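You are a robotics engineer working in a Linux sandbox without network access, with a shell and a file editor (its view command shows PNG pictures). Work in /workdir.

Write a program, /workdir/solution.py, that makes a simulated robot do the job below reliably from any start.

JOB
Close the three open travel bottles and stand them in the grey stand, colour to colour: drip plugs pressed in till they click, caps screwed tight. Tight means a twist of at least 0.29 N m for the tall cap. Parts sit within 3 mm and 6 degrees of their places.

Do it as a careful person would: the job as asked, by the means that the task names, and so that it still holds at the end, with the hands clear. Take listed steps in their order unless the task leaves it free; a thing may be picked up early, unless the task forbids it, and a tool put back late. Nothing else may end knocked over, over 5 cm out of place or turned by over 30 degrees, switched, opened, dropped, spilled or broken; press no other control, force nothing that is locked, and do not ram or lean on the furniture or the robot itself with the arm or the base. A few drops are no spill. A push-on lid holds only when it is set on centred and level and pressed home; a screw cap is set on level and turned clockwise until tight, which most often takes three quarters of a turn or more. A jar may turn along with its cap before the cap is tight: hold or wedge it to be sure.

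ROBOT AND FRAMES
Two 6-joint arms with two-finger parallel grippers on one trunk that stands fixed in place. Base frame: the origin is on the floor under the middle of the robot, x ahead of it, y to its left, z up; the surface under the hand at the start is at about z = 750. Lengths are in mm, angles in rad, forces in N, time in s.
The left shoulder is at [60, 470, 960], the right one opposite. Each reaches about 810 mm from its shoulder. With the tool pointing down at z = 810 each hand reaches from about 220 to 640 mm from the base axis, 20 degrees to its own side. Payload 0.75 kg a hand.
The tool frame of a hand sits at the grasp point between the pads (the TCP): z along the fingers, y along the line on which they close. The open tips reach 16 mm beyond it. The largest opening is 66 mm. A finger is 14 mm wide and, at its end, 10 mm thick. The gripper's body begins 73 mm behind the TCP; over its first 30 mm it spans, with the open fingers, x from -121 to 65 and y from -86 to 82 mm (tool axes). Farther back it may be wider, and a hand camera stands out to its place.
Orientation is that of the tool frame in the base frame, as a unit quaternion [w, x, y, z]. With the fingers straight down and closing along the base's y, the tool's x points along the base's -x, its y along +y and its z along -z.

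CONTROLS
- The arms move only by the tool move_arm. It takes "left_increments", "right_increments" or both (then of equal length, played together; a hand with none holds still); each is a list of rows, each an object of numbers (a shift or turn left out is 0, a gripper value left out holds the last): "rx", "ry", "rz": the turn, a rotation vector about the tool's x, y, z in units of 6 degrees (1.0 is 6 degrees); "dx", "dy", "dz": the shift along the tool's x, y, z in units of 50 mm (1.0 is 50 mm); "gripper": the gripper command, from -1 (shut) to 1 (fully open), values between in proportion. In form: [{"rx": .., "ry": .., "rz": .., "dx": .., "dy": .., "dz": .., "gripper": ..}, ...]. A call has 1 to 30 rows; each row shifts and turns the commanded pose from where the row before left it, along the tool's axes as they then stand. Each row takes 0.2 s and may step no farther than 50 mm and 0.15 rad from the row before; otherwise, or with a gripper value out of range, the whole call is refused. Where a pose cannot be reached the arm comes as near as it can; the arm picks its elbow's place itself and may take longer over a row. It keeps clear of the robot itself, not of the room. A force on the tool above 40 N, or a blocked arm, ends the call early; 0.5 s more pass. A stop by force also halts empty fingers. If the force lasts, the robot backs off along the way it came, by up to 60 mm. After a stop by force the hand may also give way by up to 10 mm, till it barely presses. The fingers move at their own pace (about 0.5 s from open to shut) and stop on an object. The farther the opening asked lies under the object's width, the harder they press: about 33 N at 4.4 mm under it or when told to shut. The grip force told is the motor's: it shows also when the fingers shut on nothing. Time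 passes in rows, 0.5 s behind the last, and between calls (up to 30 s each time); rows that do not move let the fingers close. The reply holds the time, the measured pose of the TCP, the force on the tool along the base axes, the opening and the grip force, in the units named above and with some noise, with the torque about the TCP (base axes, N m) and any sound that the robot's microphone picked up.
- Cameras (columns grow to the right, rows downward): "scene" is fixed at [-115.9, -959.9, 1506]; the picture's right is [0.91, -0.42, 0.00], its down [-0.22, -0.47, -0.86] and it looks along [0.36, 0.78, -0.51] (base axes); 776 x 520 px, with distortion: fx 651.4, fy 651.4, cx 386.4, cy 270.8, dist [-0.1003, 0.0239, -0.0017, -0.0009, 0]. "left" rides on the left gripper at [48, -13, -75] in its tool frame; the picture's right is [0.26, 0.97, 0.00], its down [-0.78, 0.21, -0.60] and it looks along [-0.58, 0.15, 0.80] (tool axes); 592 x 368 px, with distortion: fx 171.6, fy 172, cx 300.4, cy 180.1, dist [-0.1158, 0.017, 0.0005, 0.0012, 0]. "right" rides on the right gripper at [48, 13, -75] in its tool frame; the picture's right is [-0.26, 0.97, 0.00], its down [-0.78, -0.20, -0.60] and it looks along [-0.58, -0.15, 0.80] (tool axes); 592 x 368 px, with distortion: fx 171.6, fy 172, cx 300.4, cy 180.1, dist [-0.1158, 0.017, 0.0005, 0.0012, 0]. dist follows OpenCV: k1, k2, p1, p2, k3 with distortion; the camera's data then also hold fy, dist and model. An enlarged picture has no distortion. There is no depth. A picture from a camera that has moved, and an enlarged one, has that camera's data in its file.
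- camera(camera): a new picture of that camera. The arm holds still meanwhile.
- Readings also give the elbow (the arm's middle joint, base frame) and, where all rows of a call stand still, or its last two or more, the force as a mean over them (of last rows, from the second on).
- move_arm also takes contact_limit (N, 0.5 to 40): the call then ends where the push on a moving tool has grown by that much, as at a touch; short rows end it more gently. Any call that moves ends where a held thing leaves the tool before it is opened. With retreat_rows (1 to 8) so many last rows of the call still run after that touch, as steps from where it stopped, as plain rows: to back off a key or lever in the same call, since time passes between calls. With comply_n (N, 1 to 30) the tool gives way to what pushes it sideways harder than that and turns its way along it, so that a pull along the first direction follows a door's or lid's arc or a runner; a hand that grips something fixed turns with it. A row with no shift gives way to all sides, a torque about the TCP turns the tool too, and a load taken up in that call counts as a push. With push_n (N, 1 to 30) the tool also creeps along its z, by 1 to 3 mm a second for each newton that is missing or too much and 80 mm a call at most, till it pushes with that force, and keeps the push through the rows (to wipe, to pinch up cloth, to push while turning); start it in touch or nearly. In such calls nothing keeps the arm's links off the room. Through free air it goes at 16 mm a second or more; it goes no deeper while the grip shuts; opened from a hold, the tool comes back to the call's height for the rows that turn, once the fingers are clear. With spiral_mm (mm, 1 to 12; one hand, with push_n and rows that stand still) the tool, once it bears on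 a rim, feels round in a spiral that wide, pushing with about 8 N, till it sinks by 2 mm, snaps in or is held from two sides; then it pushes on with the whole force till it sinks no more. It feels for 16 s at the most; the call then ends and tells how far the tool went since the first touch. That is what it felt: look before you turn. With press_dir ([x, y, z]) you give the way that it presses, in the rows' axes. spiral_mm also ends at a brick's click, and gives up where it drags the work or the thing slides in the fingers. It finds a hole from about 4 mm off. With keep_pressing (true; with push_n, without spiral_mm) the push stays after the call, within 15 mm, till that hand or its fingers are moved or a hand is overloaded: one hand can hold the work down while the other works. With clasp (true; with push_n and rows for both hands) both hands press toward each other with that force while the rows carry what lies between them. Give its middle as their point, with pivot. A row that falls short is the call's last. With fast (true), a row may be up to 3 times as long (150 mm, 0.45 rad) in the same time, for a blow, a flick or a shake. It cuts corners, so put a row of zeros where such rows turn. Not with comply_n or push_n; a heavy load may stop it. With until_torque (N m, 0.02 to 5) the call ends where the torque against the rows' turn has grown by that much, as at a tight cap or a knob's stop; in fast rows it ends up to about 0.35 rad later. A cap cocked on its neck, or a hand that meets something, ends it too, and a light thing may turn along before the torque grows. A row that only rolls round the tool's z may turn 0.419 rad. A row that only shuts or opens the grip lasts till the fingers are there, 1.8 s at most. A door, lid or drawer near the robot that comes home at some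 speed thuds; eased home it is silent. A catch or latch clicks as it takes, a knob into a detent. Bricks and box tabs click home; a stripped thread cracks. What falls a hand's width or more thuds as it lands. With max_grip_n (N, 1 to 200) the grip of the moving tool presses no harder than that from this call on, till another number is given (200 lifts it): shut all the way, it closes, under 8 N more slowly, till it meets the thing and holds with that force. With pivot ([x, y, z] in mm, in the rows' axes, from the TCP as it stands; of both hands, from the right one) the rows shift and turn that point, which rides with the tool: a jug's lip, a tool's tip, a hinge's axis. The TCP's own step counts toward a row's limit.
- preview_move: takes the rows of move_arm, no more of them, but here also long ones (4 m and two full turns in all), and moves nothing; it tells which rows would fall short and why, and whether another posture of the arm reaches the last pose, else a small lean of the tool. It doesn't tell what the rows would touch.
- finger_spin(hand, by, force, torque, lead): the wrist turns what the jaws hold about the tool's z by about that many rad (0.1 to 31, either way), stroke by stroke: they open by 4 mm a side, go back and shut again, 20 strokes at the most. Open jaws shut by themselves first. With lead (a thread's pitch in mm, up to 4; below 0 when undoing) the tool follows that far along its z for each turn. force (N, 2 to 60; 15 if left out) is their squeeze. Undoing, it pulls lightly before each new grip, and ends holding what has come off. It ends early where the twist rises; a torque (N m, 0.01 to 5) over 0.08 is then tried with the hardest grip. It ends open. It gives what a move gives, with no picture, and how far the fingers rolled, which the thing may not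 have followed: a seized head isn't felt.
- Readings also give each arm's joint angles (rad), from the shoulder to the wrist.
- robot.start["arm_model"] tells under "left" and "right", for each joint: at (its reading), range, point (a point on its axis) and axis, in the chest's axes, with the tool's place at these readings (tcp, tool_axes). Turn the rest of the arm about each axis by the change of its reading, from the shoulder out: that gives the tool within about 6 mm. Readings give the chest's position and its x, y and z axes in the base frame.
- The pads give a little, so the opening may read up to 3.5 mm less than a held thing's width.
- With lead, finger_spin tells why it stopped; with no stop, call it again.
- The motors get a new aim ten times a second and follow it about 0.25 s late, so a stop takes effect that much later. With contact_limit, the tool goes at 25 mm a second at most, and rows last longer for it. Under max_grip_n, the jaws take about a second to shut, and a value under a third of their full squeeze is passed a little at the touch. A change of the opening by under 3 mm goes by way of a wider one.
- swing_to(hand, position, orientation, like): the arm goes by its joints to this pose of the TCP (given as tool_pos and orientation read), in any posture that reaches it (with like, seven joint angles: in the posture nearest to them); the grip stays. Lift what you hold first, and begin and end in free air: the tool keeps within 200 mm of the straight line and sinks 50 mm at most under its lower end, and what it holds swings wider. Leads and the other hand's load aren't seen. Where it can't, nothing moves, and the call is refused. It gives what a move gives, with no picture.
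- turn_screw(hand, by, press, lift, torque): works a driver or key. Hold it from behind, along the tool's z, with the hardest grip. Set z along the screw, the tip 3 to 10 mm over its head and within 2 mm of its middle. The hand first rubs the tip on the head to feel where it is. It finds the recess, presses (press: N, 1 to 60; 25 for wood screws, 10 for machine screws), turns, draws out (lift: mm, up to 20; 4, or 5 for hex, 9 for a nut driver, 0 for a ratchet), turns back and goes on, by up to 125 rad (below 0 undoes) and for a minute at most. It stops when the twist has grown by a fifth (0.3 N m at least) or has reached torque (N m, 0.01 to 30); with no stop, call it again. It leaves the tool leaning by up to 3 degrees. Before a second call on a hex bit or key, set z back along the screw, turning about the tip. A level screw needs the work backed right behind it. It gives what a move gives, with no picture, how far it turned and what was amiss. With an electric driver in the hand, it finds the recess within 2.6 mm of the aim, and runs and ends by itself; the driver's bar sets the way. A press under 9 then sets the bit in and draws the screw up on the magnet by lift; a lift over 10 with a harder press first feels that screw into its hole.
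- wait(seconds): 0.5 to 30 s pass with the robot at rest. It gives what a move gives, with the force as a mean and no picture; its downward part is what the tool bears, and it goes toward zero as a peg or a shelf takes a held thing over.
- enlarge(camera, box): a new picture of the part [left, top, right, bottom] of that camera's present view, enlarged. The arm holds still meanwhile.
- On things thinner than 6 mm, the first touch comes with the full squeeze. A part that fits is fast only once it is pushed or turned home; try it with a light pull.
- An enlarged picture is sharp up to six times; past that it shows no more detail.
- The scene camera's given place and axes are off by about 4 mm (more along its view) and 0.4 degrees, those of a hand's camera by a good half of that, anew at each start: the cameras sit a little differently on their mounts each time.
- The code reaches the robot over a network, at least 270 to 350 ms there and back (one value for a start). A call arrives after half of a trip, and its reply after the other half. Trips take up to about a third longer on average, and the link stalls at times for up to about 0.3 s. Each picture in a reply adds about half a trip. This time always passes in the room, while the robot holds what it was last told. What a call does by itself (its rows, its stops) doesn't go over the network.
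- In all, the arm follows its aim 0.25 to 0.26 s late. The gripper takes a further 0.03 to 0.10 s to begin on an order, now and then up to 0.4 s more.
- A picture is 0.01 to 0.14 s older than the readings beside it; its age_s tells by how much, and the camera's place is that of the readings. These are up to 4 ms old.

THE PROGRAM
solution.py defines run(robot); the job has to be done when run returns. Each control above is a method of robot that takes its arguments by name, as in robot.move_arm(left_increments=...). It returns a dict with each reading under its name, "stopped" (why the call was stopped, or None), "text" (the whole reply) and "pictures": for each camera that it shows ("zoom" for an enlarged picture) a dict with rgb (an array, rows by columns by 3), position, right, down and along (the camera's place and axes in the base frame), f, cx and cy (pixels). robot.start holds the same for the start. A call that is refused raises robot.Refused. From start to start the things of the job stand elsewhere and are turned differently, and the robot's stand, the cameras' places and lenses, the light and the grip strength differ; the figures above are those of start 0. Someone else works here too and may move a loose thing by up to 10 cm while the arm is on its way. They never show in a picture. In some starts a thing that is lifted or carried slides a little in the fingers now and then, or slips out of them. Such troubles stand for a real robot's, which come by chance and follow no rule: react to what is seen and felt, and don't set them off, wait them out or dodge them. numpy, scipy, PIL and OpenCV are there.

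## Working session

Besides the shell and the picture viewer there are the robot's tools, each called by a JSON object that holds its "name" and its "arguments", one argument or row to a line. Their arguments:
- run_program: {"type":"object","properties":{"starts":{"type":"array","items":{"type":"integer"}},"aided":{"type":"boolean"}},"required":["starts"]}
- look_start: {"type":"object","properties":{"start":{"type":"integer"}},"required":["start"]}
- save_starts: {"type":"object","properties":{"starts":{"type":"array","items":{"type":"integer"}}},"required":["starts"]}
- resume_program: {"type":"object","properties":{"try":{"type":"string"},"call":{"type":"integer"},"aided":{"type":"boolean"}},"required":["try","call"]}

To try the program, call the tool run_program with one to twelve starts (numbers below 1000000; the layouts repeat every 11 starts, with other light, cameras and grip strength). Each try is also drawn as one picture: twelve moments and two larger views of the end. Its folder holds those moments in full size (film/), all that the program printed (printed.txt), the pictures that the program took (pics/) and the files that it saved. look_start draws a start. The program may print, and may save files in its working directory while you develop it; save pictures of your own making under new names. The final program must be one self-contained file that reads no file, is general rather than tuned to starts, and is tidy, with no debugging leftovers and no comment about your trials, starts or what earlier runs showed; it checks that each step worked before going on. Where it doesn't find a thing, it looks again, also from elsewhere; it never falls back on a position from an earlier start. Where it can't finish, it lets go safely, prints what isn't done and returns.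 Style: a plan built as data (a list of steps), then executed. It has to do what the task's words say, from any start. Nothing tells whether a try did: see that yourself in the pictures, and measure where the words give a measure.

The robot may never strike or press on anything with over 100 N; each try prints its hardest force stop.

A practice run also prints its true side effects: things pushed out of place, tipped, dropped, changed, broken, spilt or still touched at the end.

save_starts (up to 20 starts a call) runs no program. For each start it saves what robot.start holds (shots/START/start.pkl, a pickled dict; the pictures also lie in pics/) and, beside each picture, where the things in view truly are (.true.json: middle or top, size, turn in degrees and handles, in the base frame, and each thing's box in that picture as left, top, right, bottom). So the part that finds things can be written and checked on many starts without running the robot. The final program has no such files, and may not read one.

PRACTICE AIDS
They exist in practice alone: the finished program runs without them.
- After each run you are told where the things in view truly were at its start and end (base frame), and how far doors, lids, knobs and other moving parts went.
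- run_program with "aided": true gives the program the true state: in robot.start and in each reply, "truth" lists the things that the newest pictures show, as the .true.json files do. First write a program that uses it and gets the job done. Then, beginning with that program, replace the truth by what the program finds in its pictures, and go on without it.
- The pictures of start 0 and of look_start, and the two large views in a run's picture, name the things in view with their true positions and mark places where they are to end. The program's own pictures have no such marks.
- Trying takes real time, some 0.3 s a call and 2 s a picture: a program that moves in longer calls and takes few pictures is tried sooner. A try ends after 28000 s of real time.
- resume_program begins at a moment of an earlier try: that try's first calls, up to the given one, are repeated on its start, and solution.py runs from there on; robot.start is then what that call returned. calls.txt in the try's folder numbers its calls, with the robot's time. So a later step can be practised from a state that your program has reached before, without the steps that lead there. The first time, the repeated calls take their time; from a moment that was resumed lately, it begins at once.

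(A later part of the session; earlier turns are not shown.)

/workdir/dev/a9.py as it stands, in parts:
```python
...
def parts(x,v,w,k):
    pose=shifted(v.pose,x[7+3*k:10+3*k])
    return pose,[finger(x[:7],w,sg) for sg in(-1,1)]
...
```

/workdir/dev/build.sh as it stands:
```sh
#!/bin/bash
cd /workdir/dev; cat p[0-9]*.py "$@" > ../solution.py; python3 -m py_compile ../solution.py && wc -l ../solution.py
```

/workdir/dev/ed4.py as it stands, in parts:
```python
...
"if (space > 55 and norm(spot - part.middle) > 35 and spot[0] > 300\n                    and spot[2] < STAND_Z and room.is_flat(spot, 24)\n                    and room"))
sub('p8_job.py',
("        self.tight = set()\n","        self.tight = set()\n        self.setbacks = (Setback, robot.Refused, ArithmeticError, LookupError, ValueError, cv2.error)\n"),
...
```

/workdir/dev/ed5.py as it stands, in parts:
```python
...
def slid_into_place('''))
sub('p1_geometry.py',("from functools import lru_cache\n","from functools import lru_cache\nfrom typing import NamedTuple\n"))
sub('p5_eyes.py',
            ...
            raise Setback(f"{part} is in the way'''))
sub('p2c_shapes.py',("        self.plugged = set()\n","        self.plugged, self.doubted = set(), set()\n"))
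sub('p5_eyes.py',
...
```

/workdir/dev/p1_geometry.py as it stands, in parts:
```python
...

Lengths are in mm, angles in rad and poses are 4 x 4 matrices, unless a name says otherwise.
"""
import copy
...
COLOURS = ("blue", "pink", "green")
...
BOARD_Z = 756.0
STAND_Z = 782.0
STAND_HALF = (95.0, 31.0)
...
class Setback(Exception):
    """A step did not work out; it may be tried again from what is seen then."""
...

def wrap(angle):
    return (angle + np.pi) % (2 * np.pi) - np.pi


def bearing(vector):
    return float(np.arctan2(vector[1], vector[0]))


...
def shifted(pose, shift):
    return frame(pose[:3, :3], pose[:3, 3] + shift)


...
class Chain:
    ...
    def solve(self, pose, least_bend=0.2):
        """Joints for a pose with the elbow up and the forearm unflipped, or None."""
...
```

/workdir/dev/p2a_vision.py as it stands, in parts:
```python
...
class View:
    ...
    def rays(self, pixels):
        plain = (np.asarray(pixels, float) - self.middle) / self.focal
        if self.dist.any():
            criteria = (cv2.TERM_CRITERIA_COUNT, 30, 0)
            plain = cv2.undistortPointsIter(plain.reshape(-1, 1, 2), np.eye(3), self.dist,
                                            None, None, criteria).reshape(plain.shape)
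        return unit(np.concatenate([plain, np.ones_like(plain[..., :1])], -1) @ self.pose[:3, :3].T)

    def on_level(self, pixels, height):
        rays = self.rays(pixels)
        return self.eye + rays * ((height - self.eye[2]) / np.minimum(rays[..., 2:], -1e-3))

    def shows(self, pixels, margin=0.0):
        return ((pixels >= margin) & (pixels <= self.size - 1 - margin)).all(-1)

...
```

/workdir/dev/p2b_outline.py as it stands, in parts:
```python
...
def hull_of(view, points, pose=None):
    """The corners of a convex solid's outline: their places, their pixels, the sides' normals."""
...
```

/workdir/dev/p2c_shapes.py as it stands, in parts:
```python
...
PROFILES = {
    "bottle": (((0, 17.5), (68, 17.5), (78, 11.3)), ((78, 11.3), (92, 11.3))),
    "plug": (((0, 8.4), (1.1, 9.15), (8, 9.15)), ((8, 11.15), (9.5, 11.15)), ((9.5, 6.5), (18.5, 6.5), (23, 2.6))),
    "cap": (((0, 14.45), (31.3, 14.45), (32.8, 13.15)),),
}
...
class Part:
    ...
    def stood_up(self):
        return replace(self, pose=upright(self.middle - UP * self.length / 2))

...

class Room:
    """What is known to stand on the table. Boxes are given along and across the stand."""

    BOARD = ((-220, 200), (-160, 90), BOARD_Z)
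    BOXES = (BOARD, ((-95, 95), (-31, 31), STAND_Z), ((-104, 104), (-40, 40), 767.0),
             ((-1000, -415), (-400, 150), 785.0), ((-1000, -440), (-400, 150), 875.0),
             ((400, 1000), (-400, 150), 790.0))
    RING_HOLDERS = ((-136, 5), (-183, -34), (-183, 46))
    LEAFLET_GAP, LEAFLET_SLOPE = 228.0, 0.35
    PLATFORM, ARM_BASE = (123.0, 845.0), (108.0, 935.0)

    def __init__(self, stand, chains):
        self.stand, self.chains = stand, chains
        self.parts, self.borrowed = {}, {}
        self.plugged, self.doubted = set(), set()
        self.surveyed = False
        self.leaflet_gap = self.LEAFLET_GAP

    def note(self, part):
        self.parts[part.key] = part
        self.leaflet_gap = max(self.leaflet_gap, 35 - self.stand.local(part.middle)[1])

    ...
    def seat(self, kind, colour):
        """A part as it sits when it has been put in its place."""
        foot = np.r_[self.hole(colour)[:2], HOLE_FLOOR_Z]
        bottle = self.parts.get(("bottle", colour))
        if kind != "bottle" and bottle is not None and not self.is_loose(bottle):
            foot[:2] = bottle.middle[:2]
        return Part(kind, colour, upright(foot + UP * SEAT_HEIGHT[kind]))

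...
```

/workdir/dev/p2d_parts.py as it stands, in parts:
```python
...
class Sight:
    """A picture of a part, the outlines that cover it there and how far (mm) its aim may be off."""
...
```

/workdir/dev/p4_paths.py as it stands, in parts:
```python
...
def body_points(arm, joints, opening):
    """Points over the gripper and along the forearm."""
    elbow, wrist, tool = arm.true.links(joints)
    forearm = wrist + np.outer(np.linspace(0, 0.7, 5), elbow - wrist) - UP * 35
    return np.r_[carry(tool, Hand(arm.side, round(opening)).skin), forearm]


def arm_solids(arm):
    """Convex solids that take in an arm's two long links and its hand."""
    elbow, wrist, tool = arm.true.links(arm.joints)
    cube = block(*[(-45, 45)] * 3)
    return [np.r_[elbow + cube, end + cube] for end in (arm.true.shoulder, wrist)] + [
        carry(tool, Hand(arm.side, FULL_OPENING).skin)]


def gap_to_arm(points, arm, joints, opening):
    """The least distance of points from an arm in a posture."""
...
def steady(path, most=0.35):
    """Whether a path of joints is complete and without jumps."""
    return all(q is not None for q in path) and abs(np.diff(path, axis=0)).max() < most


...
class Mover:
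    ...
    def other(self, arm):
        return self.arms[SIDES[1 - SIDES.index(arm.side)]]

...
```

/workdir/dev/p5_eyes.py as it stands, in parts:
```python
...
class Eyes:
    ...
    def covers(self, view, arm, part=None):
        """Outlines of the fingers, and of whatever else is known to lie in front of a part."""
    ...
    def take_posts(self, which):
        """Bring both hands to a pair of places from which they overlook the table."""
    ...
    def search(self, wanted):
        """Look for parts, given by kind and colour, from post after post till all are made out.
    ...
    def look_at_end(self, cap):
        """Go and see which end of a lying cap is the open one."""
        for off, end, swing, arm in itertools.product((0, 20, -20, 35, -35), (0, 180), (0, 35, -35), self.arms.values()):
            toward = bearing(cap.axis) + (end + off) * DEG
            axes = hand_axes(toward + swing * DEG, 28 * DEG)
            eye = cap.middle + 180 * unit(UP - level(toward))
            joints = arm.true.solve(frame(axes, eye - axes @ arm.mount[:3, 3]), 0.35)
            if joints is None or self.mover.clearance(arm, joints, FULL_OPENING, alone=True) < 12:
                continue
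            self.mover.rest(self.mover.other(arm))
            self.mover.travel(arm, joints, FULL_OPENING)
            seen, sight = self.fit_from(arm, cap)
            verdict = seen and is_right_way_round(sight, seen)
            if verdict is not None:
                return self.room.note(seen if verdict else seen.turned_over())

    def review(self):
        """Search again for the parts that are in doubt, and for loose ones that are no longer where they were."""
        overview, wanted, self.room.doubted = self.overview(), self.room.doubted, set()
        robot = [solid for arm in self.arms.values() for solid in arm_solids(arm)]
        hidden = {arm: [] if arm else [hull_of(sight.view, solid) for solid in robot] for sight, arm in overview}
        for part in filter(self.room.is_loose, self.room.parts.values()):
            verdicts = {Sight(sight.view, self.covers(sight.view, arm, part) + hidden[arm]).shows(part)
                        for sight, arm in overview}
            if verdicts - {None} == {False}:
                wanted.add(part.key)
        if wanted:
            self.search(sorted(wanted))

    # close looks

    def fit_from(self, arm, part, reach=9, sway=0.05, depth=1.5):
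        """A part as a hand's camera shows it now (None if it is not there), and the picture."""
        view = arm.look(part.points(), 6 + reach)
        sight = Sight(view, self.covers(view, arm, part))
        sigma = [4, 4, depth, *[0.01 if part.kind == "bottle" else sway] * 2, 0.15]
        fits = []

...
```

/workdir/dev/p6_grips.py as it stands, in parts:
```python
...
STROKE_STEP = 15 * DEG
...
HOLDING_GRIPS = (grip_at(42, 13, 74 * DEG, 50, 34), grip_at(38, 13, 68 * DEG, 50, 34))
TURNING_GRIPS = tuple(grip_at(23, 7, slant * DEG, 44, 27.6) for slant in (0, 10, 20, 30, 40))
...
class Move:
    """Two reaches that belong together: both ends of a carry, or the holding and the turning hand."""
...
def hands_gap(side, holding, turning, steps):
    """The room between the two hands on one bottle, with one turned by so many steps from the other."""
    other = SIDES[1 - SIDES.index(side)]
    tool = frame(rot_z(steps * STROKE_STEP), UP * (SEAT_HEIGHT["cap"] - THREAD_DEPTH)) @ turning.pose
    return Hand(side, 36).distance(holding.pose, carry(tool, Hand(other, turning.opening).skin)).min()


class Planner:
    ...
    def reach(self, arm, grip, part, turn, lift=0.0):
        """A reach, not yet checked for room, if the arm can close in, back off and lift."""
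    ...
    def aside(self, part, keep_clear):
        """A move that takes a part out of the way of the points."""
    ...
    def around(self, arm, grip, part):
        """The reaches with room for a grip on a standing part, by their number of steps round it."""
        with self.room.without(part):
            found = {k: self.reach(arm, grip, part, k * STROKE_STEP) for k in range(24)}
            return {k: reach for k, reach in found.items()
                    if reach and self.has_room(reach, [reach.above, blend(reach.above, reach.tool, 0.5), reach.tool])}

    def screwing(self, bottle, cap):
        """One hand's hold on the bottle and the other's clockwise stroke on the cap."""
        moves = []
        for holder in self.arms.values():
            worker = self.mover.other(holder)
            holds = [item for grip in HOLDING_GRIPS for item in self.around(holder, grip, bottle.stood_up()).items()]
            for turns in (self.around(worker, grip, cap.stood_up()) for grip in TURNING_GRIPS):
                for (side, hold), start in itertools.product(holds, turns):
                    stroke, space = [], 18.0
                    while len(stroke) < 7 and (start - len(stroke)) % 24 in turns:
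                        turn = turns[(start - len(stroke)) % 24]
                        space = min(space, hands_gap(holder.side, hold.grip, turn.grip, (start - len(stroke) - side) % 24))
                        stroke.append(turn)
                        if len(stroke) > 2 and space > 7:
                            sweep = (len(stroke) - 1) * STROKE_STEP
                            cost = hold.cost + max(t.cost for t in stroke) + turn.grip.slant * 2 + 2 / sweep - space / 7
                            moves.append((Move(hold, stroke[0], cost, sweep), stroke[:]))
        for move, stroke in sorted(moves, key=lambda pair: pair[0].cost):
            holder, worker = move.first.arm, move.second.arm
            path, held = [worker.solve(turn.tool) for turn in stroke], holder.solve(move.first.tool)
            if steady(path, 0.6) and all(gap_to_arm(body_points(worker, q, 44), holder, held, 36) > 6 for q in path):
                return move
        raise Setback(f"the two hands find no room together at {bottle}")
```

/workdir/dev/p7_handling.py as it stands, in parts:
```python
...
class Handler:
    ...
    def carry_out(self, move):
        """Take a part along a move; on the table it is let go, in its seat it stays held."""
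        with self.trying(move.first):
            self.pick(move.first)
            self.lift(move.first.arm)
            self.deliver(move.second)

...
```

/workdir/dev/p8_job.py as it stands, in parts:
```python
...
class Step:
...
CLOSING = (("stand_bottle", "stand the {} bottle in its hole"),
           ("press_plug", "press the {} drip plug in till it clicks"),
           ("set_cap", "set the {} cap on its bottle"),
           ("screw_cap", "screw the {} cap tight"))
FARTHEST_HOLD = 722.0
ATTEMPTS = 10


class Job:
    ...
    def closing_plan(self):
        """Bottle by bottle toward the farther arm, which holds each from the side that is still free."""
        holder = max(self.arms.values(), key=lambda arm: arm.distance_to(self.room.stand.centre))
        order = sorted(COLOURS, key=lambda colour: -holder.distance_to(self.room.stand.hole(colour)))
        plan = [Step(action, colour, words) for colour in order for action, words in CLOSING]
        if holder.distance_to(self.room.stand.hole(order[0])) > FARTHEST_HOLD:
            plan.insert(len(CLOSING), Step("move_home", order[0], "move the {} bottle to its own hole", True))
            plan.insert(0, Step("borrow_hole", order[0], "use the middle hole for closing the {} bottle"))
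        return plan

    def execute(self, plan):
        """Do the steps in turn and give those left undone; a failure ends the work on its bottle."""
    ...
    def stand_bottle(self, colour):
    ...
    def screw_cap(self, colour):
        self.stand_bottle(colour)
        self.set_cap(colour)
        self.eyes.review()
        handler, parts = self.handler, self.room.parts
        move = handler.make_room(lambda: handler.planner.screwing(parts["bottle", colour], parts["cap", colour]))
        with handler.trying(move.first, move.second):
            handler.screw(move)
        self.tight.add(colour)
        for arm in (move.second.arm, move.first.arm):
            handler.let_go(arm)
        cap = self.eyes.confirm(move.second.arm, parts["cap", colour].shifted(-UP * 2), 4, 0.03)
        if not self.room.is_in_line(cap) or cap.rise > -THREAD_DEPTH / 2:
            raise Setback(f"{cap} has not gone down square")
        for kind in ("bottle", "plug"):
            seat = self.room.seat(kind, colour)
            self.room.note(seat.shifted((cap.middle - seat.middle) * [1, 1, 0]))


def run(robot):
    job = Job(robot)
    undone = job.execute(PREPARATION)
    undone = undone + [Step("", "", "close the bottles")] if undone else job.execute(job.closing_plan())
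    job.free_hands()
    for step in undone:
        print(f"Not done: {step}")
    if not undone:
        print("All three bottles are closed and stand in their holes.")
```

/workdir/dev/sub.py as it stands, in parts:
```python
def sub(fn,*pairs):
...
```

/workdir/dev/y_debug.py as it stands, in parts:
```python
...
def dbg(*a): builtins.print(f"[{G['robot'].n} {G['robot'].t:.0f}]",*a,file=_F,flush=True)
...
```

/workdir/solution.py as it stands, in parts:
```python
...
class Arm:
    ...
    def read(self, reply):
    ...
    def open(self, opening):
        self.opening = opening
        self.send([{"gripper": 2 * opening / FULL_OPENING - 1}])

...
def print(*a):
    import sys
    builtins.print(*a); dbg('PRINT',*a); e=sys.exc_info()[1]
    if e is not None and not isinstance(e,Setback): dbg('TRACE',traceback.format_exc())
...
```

View /workdir/pics/a.png

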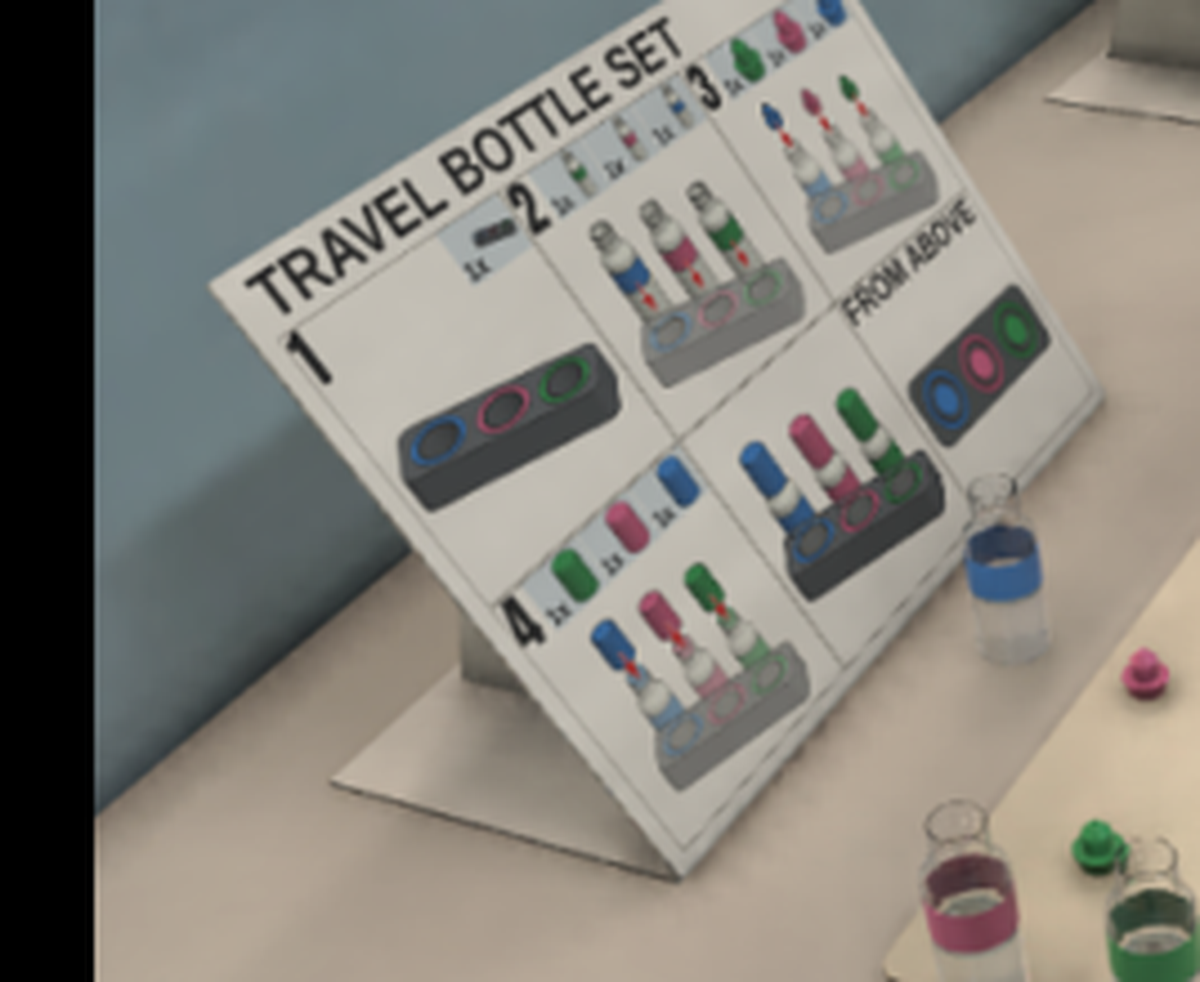

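```bash
cd /workdir/dev; mkdir -p old/v23; cp p*.py old/v23/; ./build.sh; awk 'length>118 {print FILENAME":"FNR": "length}' p*.py; python3 -m pyflakes ../solution.py 2>&1 | head; python3 - <<'E'
import ast,re,collections
src=open('/workdir/solution.py').read(); t=ast.parse(src)
names=collections.Counter(re.findall(r'[A-Za-z_][A-Za-z_0-9]*',src))
defs=set()
for n in ast.walk(t):
    if isinstance(n,(ast.FunctionDef,ast.ClassDef)): defs.add(n.name)
    if isinstance(n,ast.Name) and isinstance(n.ctx,ast.Store): defs.add(n.id)
    if isinstance(n,ast.Attribute) and isinstance(n.ctx,ast.Store): defs.add(n.attr)
    if isinstance(n,ast.alias): defs.add(n.asname or n.name)
    if isinstance(n,ast.arg): defs.add(n.arg)
print([d for d in defs if names[d]<2])
for f in ast.walk(t):
    if isinstance(f,ast.FunctionDef):
        loads={n.id for n in ast.walk(f) if isinstance(n,ast.Name) and isinstance(n.ctx,ast.Load)}
        st={n.id for n in ast.walk(f) if isinstance(n,ast.Name) and isinstance(n.ctx,ast.Store)}|{a.arg for a in f.args.args}
        u=st-loads-{'_','self'}
        if u: print(f.name,u)
loads={n.attr for n in ast.walk(t) if isinstance(n,ast.Attribute) and isinstance(n.ctx,ast.Load)}
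print({n.attr for n in ast.walk(t) if isinstance(n,ast.Attribute) and isinstance(n.ctx,ast.Store)}-loads)
E
cat sub.py
```

```text
2613 ../solution.py
p5_eyes.py:212: 121
p6_grips.py:293: 123
p6_grips.py:297: 120
python3.13: No module named pyflakes
['wrap', 'on_level']
set()
def sub(fn,*pairs):
    s=open(fn).read()
    for a,b in pairs:
        if isinstance(a,tuple):
            i=s.index(a[0]); j=s.index(a[1],i) if a[1] else len(s); s=s[:i]+b+s[j:]
        else:
            assert a in s,(fn,a); s=s.replace(a,b)
    open(fn,'w').write(s)
```

```bash
cd /workdir/dev; grep -ln "wrap(\|on_level" *.py | tr '\n' ' '; python3 - <<'E'
from sub import sub
sub('p1_geometry.py',(('def wrap(angle):','def bearing'),''),
 ('''Lengths are in mm, angles in rad and poses are 4 x 4 matrices, unless a name says otherwise.
''','''Each bottle is put together in the order of the set's leaflet: it is stood in the stand, its plug is
pressed in, and its cap is screwed on by one hand while the other holds the bottle.

Lengths are in mm, angles in rad and poses are 4 x 4 matrices, unless a name says otherwise.
'''))
sub('p2a_vision.py',(('    def on_level(self','    def shows(self'),''))
sub('p2c_shapes.py',(('class Room:','    RING_HOLDERS'),'''class Room:
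    """What is known to stand on the table. A box is its span along and across the stand, and its top."""

    BOARD = ((-220, 200), (-160, 90), BOARD_Z)
    STAND = (*((-half, half) for half in STAND_HALF), STAND_Z)
    STAND_CRADLE = ((-104, 104), (-40, 40), 767.0)
    # The things on either side of the work place are left alone.
    SIDE_ZONES = (((-1000, -415), (-400, 150), 785.0), ((-1000, -440), (-400, 150), 875.0),
                  ((400, 1000), (-400, 150), 790.0))
    BOXES = (BOARD, STAND, STAND_CRADLE, *SIDE_ZONES)
'''))
sub('p5_eyes.py',
 ('''        for off, end, swing, arm in itertools.product((0, 20, -20, 35, -35), (0, 180), (0, 35, -35), self.arms.values()):
''','''        angles = itertools.product((0, 20, -20, 35, -35), (0, 180), (0, 35, -35))
        for (off, end, swing), arm in itertools.product(angles, self.arms.values()):
'''),
 (('    def review(self):','    # close looks'),'''    def absent(self, parts):
        """The keys of those parts whose places are in plain view and empty."""
        overview, gone = self.overview(), set()
        robot = [solid for arm in self.arms.values() for solid in arm_solids(arm)]
        hidden = {arm: [] if arm else [hull_of(sight.view, solid) for solid in robot] for sight, arm in overview}
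        for part in parts:
            verdicts = {Sight(sight.view, self.covers(sight.view, arm, part) + hidden[arm]).shows(part)
                        for sight, arm in overview}
            if verdicts - {None} == {False}:
                gone.add(part.key)
        return gone

    def review(self):
        """Search again for the parts that are in doubt, and for loose ones that are no longer where they were."""
        room = self.room
        wanted, room.doubted = room.doubted | self.absent(filter(room.is_loose, room.parts.values())), set()
        if wanted:
            self.search(sorted(wanted))

'''))
sub('p6_grips.py',(('    def screwing(self',None),'''    def strokes(self, hold, side, turns, start):
        """The clockwise strokes from one reach on a cap that keep clear of the holding hand, with their costs."""
        stroke, space = [], 18.0
        for place in ((start - back) % 24 for back in range(7)):
            if place not in turns:
                break
            turn = turns[place]
            space = min(space, hands_gap(hold.arm.side, hold.grip, turn.grip, (place - side) % 24))
            stroke = stroke + [turn]
            if len(stroke) > 2 and space > 7:
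                sweep = (len(stroke) - 1) * STROKE_STEP
                cost = hold.cost + max(reach.cost for reach in stroke) + turn.grip.slant * 2 + 2 / sweep - space / 7
                yield Move(hold, stroke[0], cost, sweep), stroke

    def screwing(self, bottle, cap):
        """One hand's hold on the bottle and the other's clockwise stroke on the cap."""
        moves = []
        for holder in self.arms.values():
            worker = self.mover.other(holder)
            holds = [item for grip in HOLDING_GRIPS for item in self.around(holder, grip, bottle.stood_up()).items()]
            for turns in (self.around(worker, grip, cap.stood_up()) for grip in TURNING_GRIPS):
                for (side, hold), start in itertools.product(holds, turns):
                    moves += self.strokes(hold, side, turns, start)
        for move, stroke in sorted(moves, key=lambda pair: pair[0].cost):
            holder, worker = move.first.arm, move.second.arm
            path, held = [worker.solve(turn.tool) for turn in stroke], holder.solve(move.first.tool)
            if steady(path, 0.6) and all(gap_to_arm(body_points(worker, q, 44), holder, held, 36) > 6 for q in path):
                return move
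        raise Setback(f"the two hands find no room together at {bottle}")
'''))
sub('p8_job.py',
 ('''FARTHEST_HOLD = 722.0
ATTEMPTS = 10
''','''LAST_LOOK = Step("look_over", "", "see that the closed bottles are still in their holes")
FARTHEST_HOLD = 722.0
ATTEMPTS = 10


def closing_steps(colours):
    return [Step(action, colour, words) for colour in colours for action, words in CLOSING]
'''),
 ("        plan = [Step(action, colour, words) for colour in order for action, words in CLOSING]\n","        plan = closing_steps(order) + [LAST_LOOK]\n"),
 ('''            self.room.note(seat.shifted((cap.middle - seat.middle) * [1, 1, 0]))
''','''            self.room.note(seat.shifted((cap.middle - seat.middle) * [1, 1, 0]))

    def look_over(self, _):
        """A closed bottle that has been taken out meanwhile is put back."""
        self.eyes.take_posts(0)
        for _, colour in sorted(self.eyes.absent(self.room.seat("cap", colour) for colour in self.tight)):
            self.room.parts.pop(("bottle", colour), None)
            self.stand_bottle(colour)
'''),
 ('''    undone = undone + [Step("", "", "close the bottles")] if undone else job.execute(job.closing_plan())
''','''    undone += closing_steps(COLOURS) if undone else job.execute(job.closing_plan())
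'''))
E
./build.sh; awk 'length>118 {print FILENAME":"FNR": "length}' p*.py; grep -n "rays(" p*.py; cat z_trouble.py; cat d1.py | head -50
```

```text
a15.py p1_geometry.py p2a_vision.py 2636 ../solution.py
p2a_vision.py:43:    def rays(self, pixels):

# practice overlay: made-up slides and losses, to exercise the recovery
T=dict(slides=None,drop=False,done=set())
def _rng():
    if 'rng' not in T: T['rng']=np.random.default_rng(int(abs(sum(G['robot'].start['left_tool_pos']))*10))
    return T['rng']
@around(Handler,'lift')
def _(old,self,arm):
    rng=_rng(); load=arm.load
    if load.kind=='bottle':
        key=(load.key,load.capped); n=T.setdefault('n',Counter()); n[key]+=1
        T.setdefault('first',key)
        if key==T['first'] and n[key]==1 and not load.capped:
            old(self,arm); T['drop']=True; return
        s=float(rng.choice([0,18,24,44] if n[key]==1 else [0,17]))
        if s==44 and not load.capped: s=38.0
        blind=rng.choice(['no','late','blind']) if s<30 else 'no'
        dbg('TROUBLE slide',s,blind,load,load.capped)
        if s:
            arm.relax(); arm.open(arm.opening); arm.go(shifted(arm.pose,UP*s),40); arm.shut()
        T['skip']={'no':0,'late':1,'blind':2}[blind]
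        LIFT['bottle']-=s
        try: return old(self,arm)
        finally: LIFT['bottle']+=s
    old(self,arm)
    if load.key not in T['done'] and rng.random()<0.2: T['drop']=True
    T['done'].add(load.key)
@around(Eyes,'check_load')
def _(old,self,arm):
    if T.get('skip',0)>0: T['skip']-=1; return dbg('  (look skipped)')
    old(self,arm)
@around(Arm,'glide')
def _(old,self,leg):
    if T['drop'] and self.load and len(leg)>3:
        k=int(_rng().integers(1,len(leg)-1)); old(self,leg[:k+1]); T['drop']=False
        dbg('TROUBLE drop',versus(self.carried)); self.send([{'gripper':2*(self.width+8)/66-1}]); self.shut(); leg=leg[k:]
    old(self,leg)
exec(open('off.py').read())
class Fake: pass
def layout(s,chains,rng=None):
    seen=[]
    for f in glob.glob(f'../shots/{s}/pics/*.true.json')+glob.glob(f'../shots/{s+11}/pics/*.true.json'):
        d=json.load(open(f)); d=d if isinstance(d,list) else d.get('things',d)
        for t in d:
            if not any(u['name']==t['name'] and norm(np.subtract(u['centre'],t['centre']))<5 for u in seen): seen.append(t)
    st=[t for t in seen if t['name']=='bottle stand'][0]
    room=Room(Stand(np.array(st['centre'][:2]+[STAND_Z],float),np.pi/2),chains); room.surveyed=True
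    for kind,name in (('bottle','banded'),('plug','drip plug'),('cap','tall cap')):
        ts=sorted([t for t in seen if name in t['name']],key=lambda t:t['name']+str(t['centre']))
        cols=list(COLOURS) if rng is None else list(rng.permutation(COLOURS))
        for t,c in zip(ts,cols):
            if kind=='bottle': c=t['name'].split('-')[0]
            az=(t['yaw']-90)*DEG if rng is None else rng.uniform(0,7)
            ctr=np.array(t['centre'],float); p=resting(kind,str(c),ctr,room.level_at(ctr),t['tilt']*DEG,az)
            p=p.shifted((ctr-(p.points().min(0)+p.points().max(0))/2)*[1,1,t['tilt'] not in(0,90,117)])
            room.note(p)
    return room
r=Fake(); r.start=pickle.load(open('../shots/0/start.pkl','rb'))
def desc(m):
    a,b=m.first,m.second
    return f"{a.arm.side[0]} g{a.grip.slant/DEG:.0f}{'f' if a.grip.pose[1,1]<0 else ''} lean{np.arccos(-a.tool[2,2])/DEG:.0f} h{a.grip.cost} c{a.cost:.1f}+{b.cost:.1f}"
def sim(s,rng=None):
    arms={k:Arm(r,k) for k in SIDES}; room=layout(s,[a.true for a in arms.values()],rng)
    if rng is not None:
        sh=frame(rot_z(rng.uniform(-3,3)*DEG),np.r_[rng.uniform(-25,25,2),0])
        for a in arms.values(): a.true.base=sh@a.true.base
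    for a in arms.values(): a.joints=a.rest.copy()
    M=Mover(arms,room); P=Planner(M); out=[]
    def do(m):
        a=m.first.arm; M.other(a).joints=M.other(a).rest
        q=a.solve(backed_off(m.first.tool,m.first.part))
        if M.route(a,a.joints,q,max(a.width,m.first.grip.opening)) is None: out.append('NOROUTE')
        a.width=m.first.grip.opening; room.note(m.second.part.righted()); a.joints=a.solve(backed_off(m.second.tool,m.second.part))
    def mk(plan,depth=0):
        for _ in range(4):
            m=plan()
            if not m.blockers: return m
            if depth>1: break
            key,kc=m.blockers[0].key,np.r_[m.first.points,m.second.points]
            sh=mk(lambda:P.aside(room.parts[key],kc),depth+1); out.append(f'ASIDE {key} {desc(sh)}'); do(sh)
        raise Setback('stay')
    holder=max(arms.values(),key=lambda a:a.distance_to(room.stand.centre))
    for c in sorted(COLOURS,key=lambda c:-holder.distance_to(room.stand.hole(c))):
        d=holder.distance_to(room.stand.hole(c)); out.append(f'd{d:.0f}')
        if d>FARTHEST_HOLD and c!='pink': room.borrowed[c]='pink'
        try:
            for kind in PROFILES:
```

```bash
cd /workdir/dev; python3 - <<'E'
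from sub import sub
sub('p2a_vision.py',(('    def rays(self','    def shows(self'),''))
E
cat > z_moved.py <<'E'


# practice overlay: a closed bottle is taken out before the last look, without the program being told
@around(Job,'look_over')
def _(old,self,subject):
    if not G.get('moved'):
        G['moved']=True; room=self.room
        c=COLOURS[int(abs(sum(G['robot'].start['left_tool_pos']))*10)%3]
        keep={k:room.parts.pop((k,c)) for k in PROFILES}
        room.note(replace(keep['bottle'],capped=True)); dbg('TROUBLE taking out',c)
        self.handler.carry_out(self.handler.planner.aside(room.parts['bottle',c],np.zeros((0,3))))
        for p in keep.values(): room.note(p)
    old(self,subject)
E
./build.sh; (time timeout 500 python3 d1.py "range(11)") 2>&1 | cut -c1-260 | tail -16; ./build.sh y_debug.py z_moved.py
```

```text
2628 ../solution.py
7 green d707 | b: r g30 lean30 h0.0 c0.0+0.2 4s | p: l g52 lean27 h0.0 c0.4+0.7 1s | c: r g30 lean30 h0.0 c0.5+0.0 2s | SCREW l g74 lean74 h0.0 c0.0+0.3 hd-60 q5 -0.45 w10 sw60 
7 pink d658 | b: l g55 lean55 h0.0 c1.6+0.5 4s | p: l g42f lean42 h0.0 c0.4+0.9 3s | c: r g15 lean15 h0.0 c0.0+0.0 2s | SCREW l g74 lean74 h0.0 c0.0+0.5 hd-60 q5 -0.62 w30 sw60 
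7 blue d610 | b: r g45 lean45 h0.0 c0.5+1.2 5s | p*: l g66f lean51 h0.0 c0.5+0.0 STOP t23 12s | p: l g15 lean15 h0.0 c0.1+0.8 3s | c: r g15 lean15 h0.0 c0.1+0.2 1s | SCREW l g74 lean74 h0.0 c0.4+0.4 hd-90 q5 -0.96 w20 sw60 
8 green d638 | b: l g30 lean30 h0.0 c0.5+0.0 3s | p: r g15 lean15 h0.0 c0.0+0.6 2s | c: l g30 lean30 h0.0 c0.0+0.0 2s | SCREW r g74 lean74 h0.0 c0.4+0.1 hd90 q5 -1.08 w30 sw75 
8 pink d588 | b: r g30 lean30 h0.0 c0.0+0.6 4s | p: r g15 lean15 h0.0 c0.0+0.6 3s | c: l g15 lean15 h0.0 c0.0+0.0 2s | SCREW l g74 lean74 h0.0 c0.0+0.8 hd-60 q5 -0.81 w20 sw60 
8 blue d540 | b: l g0 lean0 h0.0 c0.0+0.0 5s | p: l g30 lean30 h0.0 c0.1+0.6 4s | c: r g15 lean15 h0.0 c0.1+0.4 2s | SCREW l g74 lean74 h0.0 c0.7+0.5 hd-120 q5 1.38 w20 sw90 
9 blue d662 | b: l g15 lean15 h0.0 c0.2+0.0 4s | p*: r g66f lean51 h0.0 c0.9+0.0 STOP t23 10s | p: r g30 lean30 h0.0 c0.4+0.6 3s | c: l g0 lean0 h0.0 c0.0+0.0 2s | SCREW r g74 lean74 h0.0 c0.0+0.0 hd60 q5 -0.60 w20 sw90 
9 pink d611 | b: l g0 lean0 h0.0 c0.0+0.0 5s | p: l g15 lean15 h0.0 c0.0+0.6 3s | c: r g15 lean15 h0.0 c0.0+0.2 2s | SCREW r g74 lean74 h0.0 c0.0+0.0 hd60 q5 -0.75 w10 sw60 
9 green d562 | b: l g15 lean15 h0.65 c0.7+1.6 5s | p: r g42 lean42 h0.0 c0.2+0.8 2s | c: r g30 lean30 h0.0 c0.0+0.0 2s | SCREW r g74 lean74 h0.0 c0.3+0.3 hd90 q5 -1.00 w20 sw75 
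10 blue d750 | b: r g45 lean45 h0.0 c0.3+0.2 3s | p*: r g66f lean51 h0.0 c0.2+0.1 STOP t23 10s | p: l g30 lean30 h0.0 c0.0+0.7 2s | c: l g0 lean0 h0.0 c0.0+0.0 2s | SCREW r g74 lean74 h0.0 c0.0+0.1 hd60 q5 -0.48 w20 sw90  | HOME l g0 lean0 h0.0 c0.0+0.0
10 pink d697 | b: l g0 lean0 h0.0 c0.0+0.0 5s | p*: r g105f lean12 h0.0 c0.0+0.0 STOP t117 10s | p*: r g66f lean51 h0.0 c0.0+0.1 STOP t23 11s | p: l g30 lean30 h0.0 c0.0+0.7 3s | c: l g15 lean15 h0.0 c0.0+0.0 2s | SCREW r g74 lean74 h0.0 c0.0+0.1 hd60 q5 -0.48
10 green d645 | b: l g15 lean15 h0.0 c0.2+0.3 5s | p: l g0 lean0 h0.0 c0.0+0.7 3s | c: l g15f lean15 h0.0 c0.3+0.1 3s | SCREW r g74 lean74 h0.0 c0.1+0.0 hd75 q5 -0.70 w10 sw60 

real	7m39.738s
user	7m32.730s
sys	0m0.943s
2761 ../solution.py
```

{"name": "run_program", "arguments": {
  "starts": [88,89,90],
  "aided": true
}}

```text
start 88: the program ran to its end; ended at 2443 s after 1680 calls; force stops 0; side effects: none; picture: runs/024_start88/film.png
truly, at the start (base frame, mm): blue-banded bottle middle [559.0, -31.0, 796.0], turned 63.0 degrees; pink-banded bottle middle [459.0, 182.0, 802.0], turned 126.0 degrees; green-banded bottle middle [384.0, 176.0, 802.0], turned 137.0 degrees; drip plug middle [404.0, -187.0, 768.0], turned 160.0 degrees; tall cap middle [284.0, 272.0, 766.0], turned -178.0 degrees; drip plug middle [480.0, -15.0, 767.0], turned 162.0 degrees; tall cap middle [434.0, -137.0, 772.0], turned 139.0 degrees; drip plug middle [449.0, 99.0, 767.0], turned -168.0 degrees; tall cap middle [318.0, -265.0, 764.0], turned -2.0 degrees; bottle stand middle [348.0, -11.0, 769.0], turned -90.0 degrees; bottle board middle [383.0, -21.0, 758.0], turned -90.0 degrees; wipes box middle [413.0, 480.0, 758.0], turned -95.0 degrees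; lens box middle [308.0, 485.0, 759.0], turned -86.0 degrees; washed cap middle [311.0, -485.0, 767.0], turned -90.0 degrees; bottle leaflet middle [712.0, -42.0, 883.0], turned -90.0 degrees; short peg middle [418.0, -500.0, 780.0], turned -90.0 degrees
truly, at the end (base frame, mm): blue-banded bottle middle [351.0, 45.0, 808.0], turned -60.0 degrees; pink-banded bottle middle [351.0, -15.0, 808.0], turned 98.0 degrees; green-banded bottle middle [351.0, -74.0, 808.0], turned 122.0 degrees; tall cap middle [351.0, 45.0, 856.0], turned 31.0 degrees; tall cap middle [351.0, -15.0, 856.0], turned 96.0 degrees; tall cap middle [351.0, -74.0, 856.0], turned -49.0 degrees; bottle brush middle [378.0, -545.0, 812.0], turned -90.0 degrees; washed cap middle [311.0, -485.0, 767.0], turned -90.0 degrees; short peg middle [418.0, -500.0, 780.0], turned -90.0 degrees; washed cap middle [311.0, -545.0, 767.0], turned -90.0 degrees; lens box middle [308.0, 485.0, 759.0], turned -86.0 degrees; long peg middle [493.0, -485.0, 795.0], turned -90.0 degrees; wipes box middle [413.0, 480.0, 758.0], turned -95.0 degrees; short peg middle [418.0, -590.0, 780.0], turned -90.0 degrees; long peg middle [493.0, -545.0, 795.0], turned -90.0 degrees; peg board middle [403.0, -545.0, 764.0], turned -90.0 degrees
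Setback while trying to see that the closed bottles are still in their holes: the green bottle is not in sight
Setback while trying to see that the closed bottles are still in their holes: the green bottle is not in sight
Setback while trying to see that the closed bottles are still in their holes: the green bottle is not in sight
Setback while trying to see that the closed bottles are still in their holes: the green bottle is not in sight
Setback while trying to see that the closed bottles are still in their holes: the green bottle is not in sight
Setback while trying to see that the closed bottles are still in their holes: the green bottle is not in sight
Setback while trying to see that the closed bottles are still in their holes: the green bottle is not in sight
Setback while trying to see that the closed bottles are still in their holes: the green bottle is not in sight
All three bottles are closed and stand in their holes.

start 89: the program ran to its end; ended at 1371 s after 866 calls; force stops 0; side effects: none; picture: runs/024_start89/film.png
truly, at the start (base frame, mm): blue-banded bottle middle [399.0, 142.0, 796.0], turned 174.0 degrees; pink-banded bottle middle [437.0, -260.0, 802.0], turned -65.0 degrees; green-banded bottle middle [546.0, -169.0, 802.0], turned -29.0 degrees; drip plug middle [447.0, -361.0, 759.0], turned -141.0 degrees; tall cap middle [589.0, -53.0, 766.0], turned -98.0 degrees; drip plug middle [458.0, -42.0, 767.0], turned 66.0 degrees; tall cap middle [313.0, -300.0, 772.0], turned 130.0 degrees; drip plug middle [330.0, -152.0, 767.0], turned -41.0 degrees; tall cap middle [455.0, 64.0, 772.0], turned -22.0 degrees; bottle stand middle [398.0, -111.0, 769.0], turned -90.0 degrees; bottle board middle [433.0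, -121.0, 758.0], turned -90.0 degrees; lens box middle [358.0, 385.0, 759.0], turned -86.0 degrees; wipes box middle [463.0, 380.0, 758.0], turned -95.0 degrees
truly, at the end (base frame, mm): blue-banded bottle middle [399.0, -53.0, 808.0], turned 161.0 degrees; pink-banded bottle middle [399.0, -113.0, 808.0], turned 16.0 degrees; green-banded bottle middle [399.0, -172.0, 808.0], turned -16.0 degrees; tall cap middle [399.0, -53.0, 856.0], turned -156.0 degrees; tall cap middle [399.0, -113.0, 856.0], turned 44.0 degrees; tall cap middle [399.0, -172.0, 856.0], turned -107.0 degrees; bottle brush middle [428.0, -645.0, 812.0], turned -90.0 degrees; lens box middle [358.0, 385.0, 759.0], turned -86.0 degrees; washed cap middle [361.0, -585.0, 767.0], turned -90.0 degrees; wipes box middle [463.0, 380.0, 758.0], turned -95.0 degrees; short peg middle [468.0, -600.0, 780.0], turned -90.0 degrees; washed cap middle [361.0, -645.0, 767.0], turned -90.0 degrees; long peg middle [543.0, -585.0, 795.0], turned -90.0 degrees; peg board middle [453.0, -645.0, 764.0], turned -90.0 degrees; washed cap middle [361.0, -705.0, 767.0], turned -90.0 degrees; long peg middle [543.0, -645.0, 795.0], turned -90.0 degrees
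All three bottles are closed and stand in their holes.

start 90: the program ran to its end; ended at 1353 s after 850 calls; force stops 0; side effects: none; picture: runs/024_start90/film.png
truly, at the start (base frame, mm): blue-banded bottle middle [423.0, 88.0, 802.0], turned 103.0 degrees; pink-banded bottle middle [513.0, 137.0, 802.0], turned -147.0 degrees; green-banded bottle middle [585.0, -69.0, 796.0], turned 155.0 degrees; drip plug middle [638.0, -265.0, 761.0], turned -88.0 degrees; tall cap middle [459.0, -116.0, 772.0], turned -99.0 degrees; drip plug middle [498.0, -182.0, 767.0], turned 104.0 degrees; tall cap middle [586.0, 31.0, 766.0], turned 61.0 degrees; drip plug middle [411.0, -359.0, 761.0], turned -115.0 degrees; tall cap middle [295.0, -86.0, 770.0], turned -10.0 degrees; bottle stand middle [398.0, -61.0, 769.0], turned -90.0 degrees; bottle board middle [433.0, -71.0, 758.0], turned -90.0 degrees
truly, at the end (base frame, mm): blue-banded bottle middle [400.0, -4.0, 808.0], turned 75.0 degrees; pink-banded bottle middle [400.0, -63.0, 808.0], turned -148.0 degrees; green-banded bottle middle [400.0, -124.0, 808.0], turned 138.0 degrees; tall cap middle [400.0, -4.0, 856.0], turned 66.0 degrees; tall cap middle [400.0, -63.0, 856.0], turned -46.0 degrees; tall cap middle [400.0, -124.0, 856.0], turned -90.0 degrees; bottle brush middle [428.0, -595.0, 812.0], turned -90.0 degrees; washed cap middle [361.0, -535.0, 767.0], turned -90.0 degrees; lens box middle [358.0, 435.0, 759.0], turned -86.0 degrees; washed cap middle [361.0, -595.0, 767.0], turned -90.0 degrees; short peg middle [468.0, -550.0, 780.0], turned -90.0 degrees; wipes box middle [463.0, 430.0, 758.0], turned -95.0 degrees; long peg middle [543.0, -535.0, 795.0],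 turned -90.0 degrees; washed cap middle [361.0, -655.0, 767.0], turned -90.0 degrees; peg board middle [453.0, -595.0, 764.0], turned -90.0 degrees; short peg middle [468.0, -640.0, 780.0], turned -90.0 degrees
Setback while trying to press the blue drip plug in till it clicks: the blue plug is not where it was
All three bottles are closed and stand in their holes.
```

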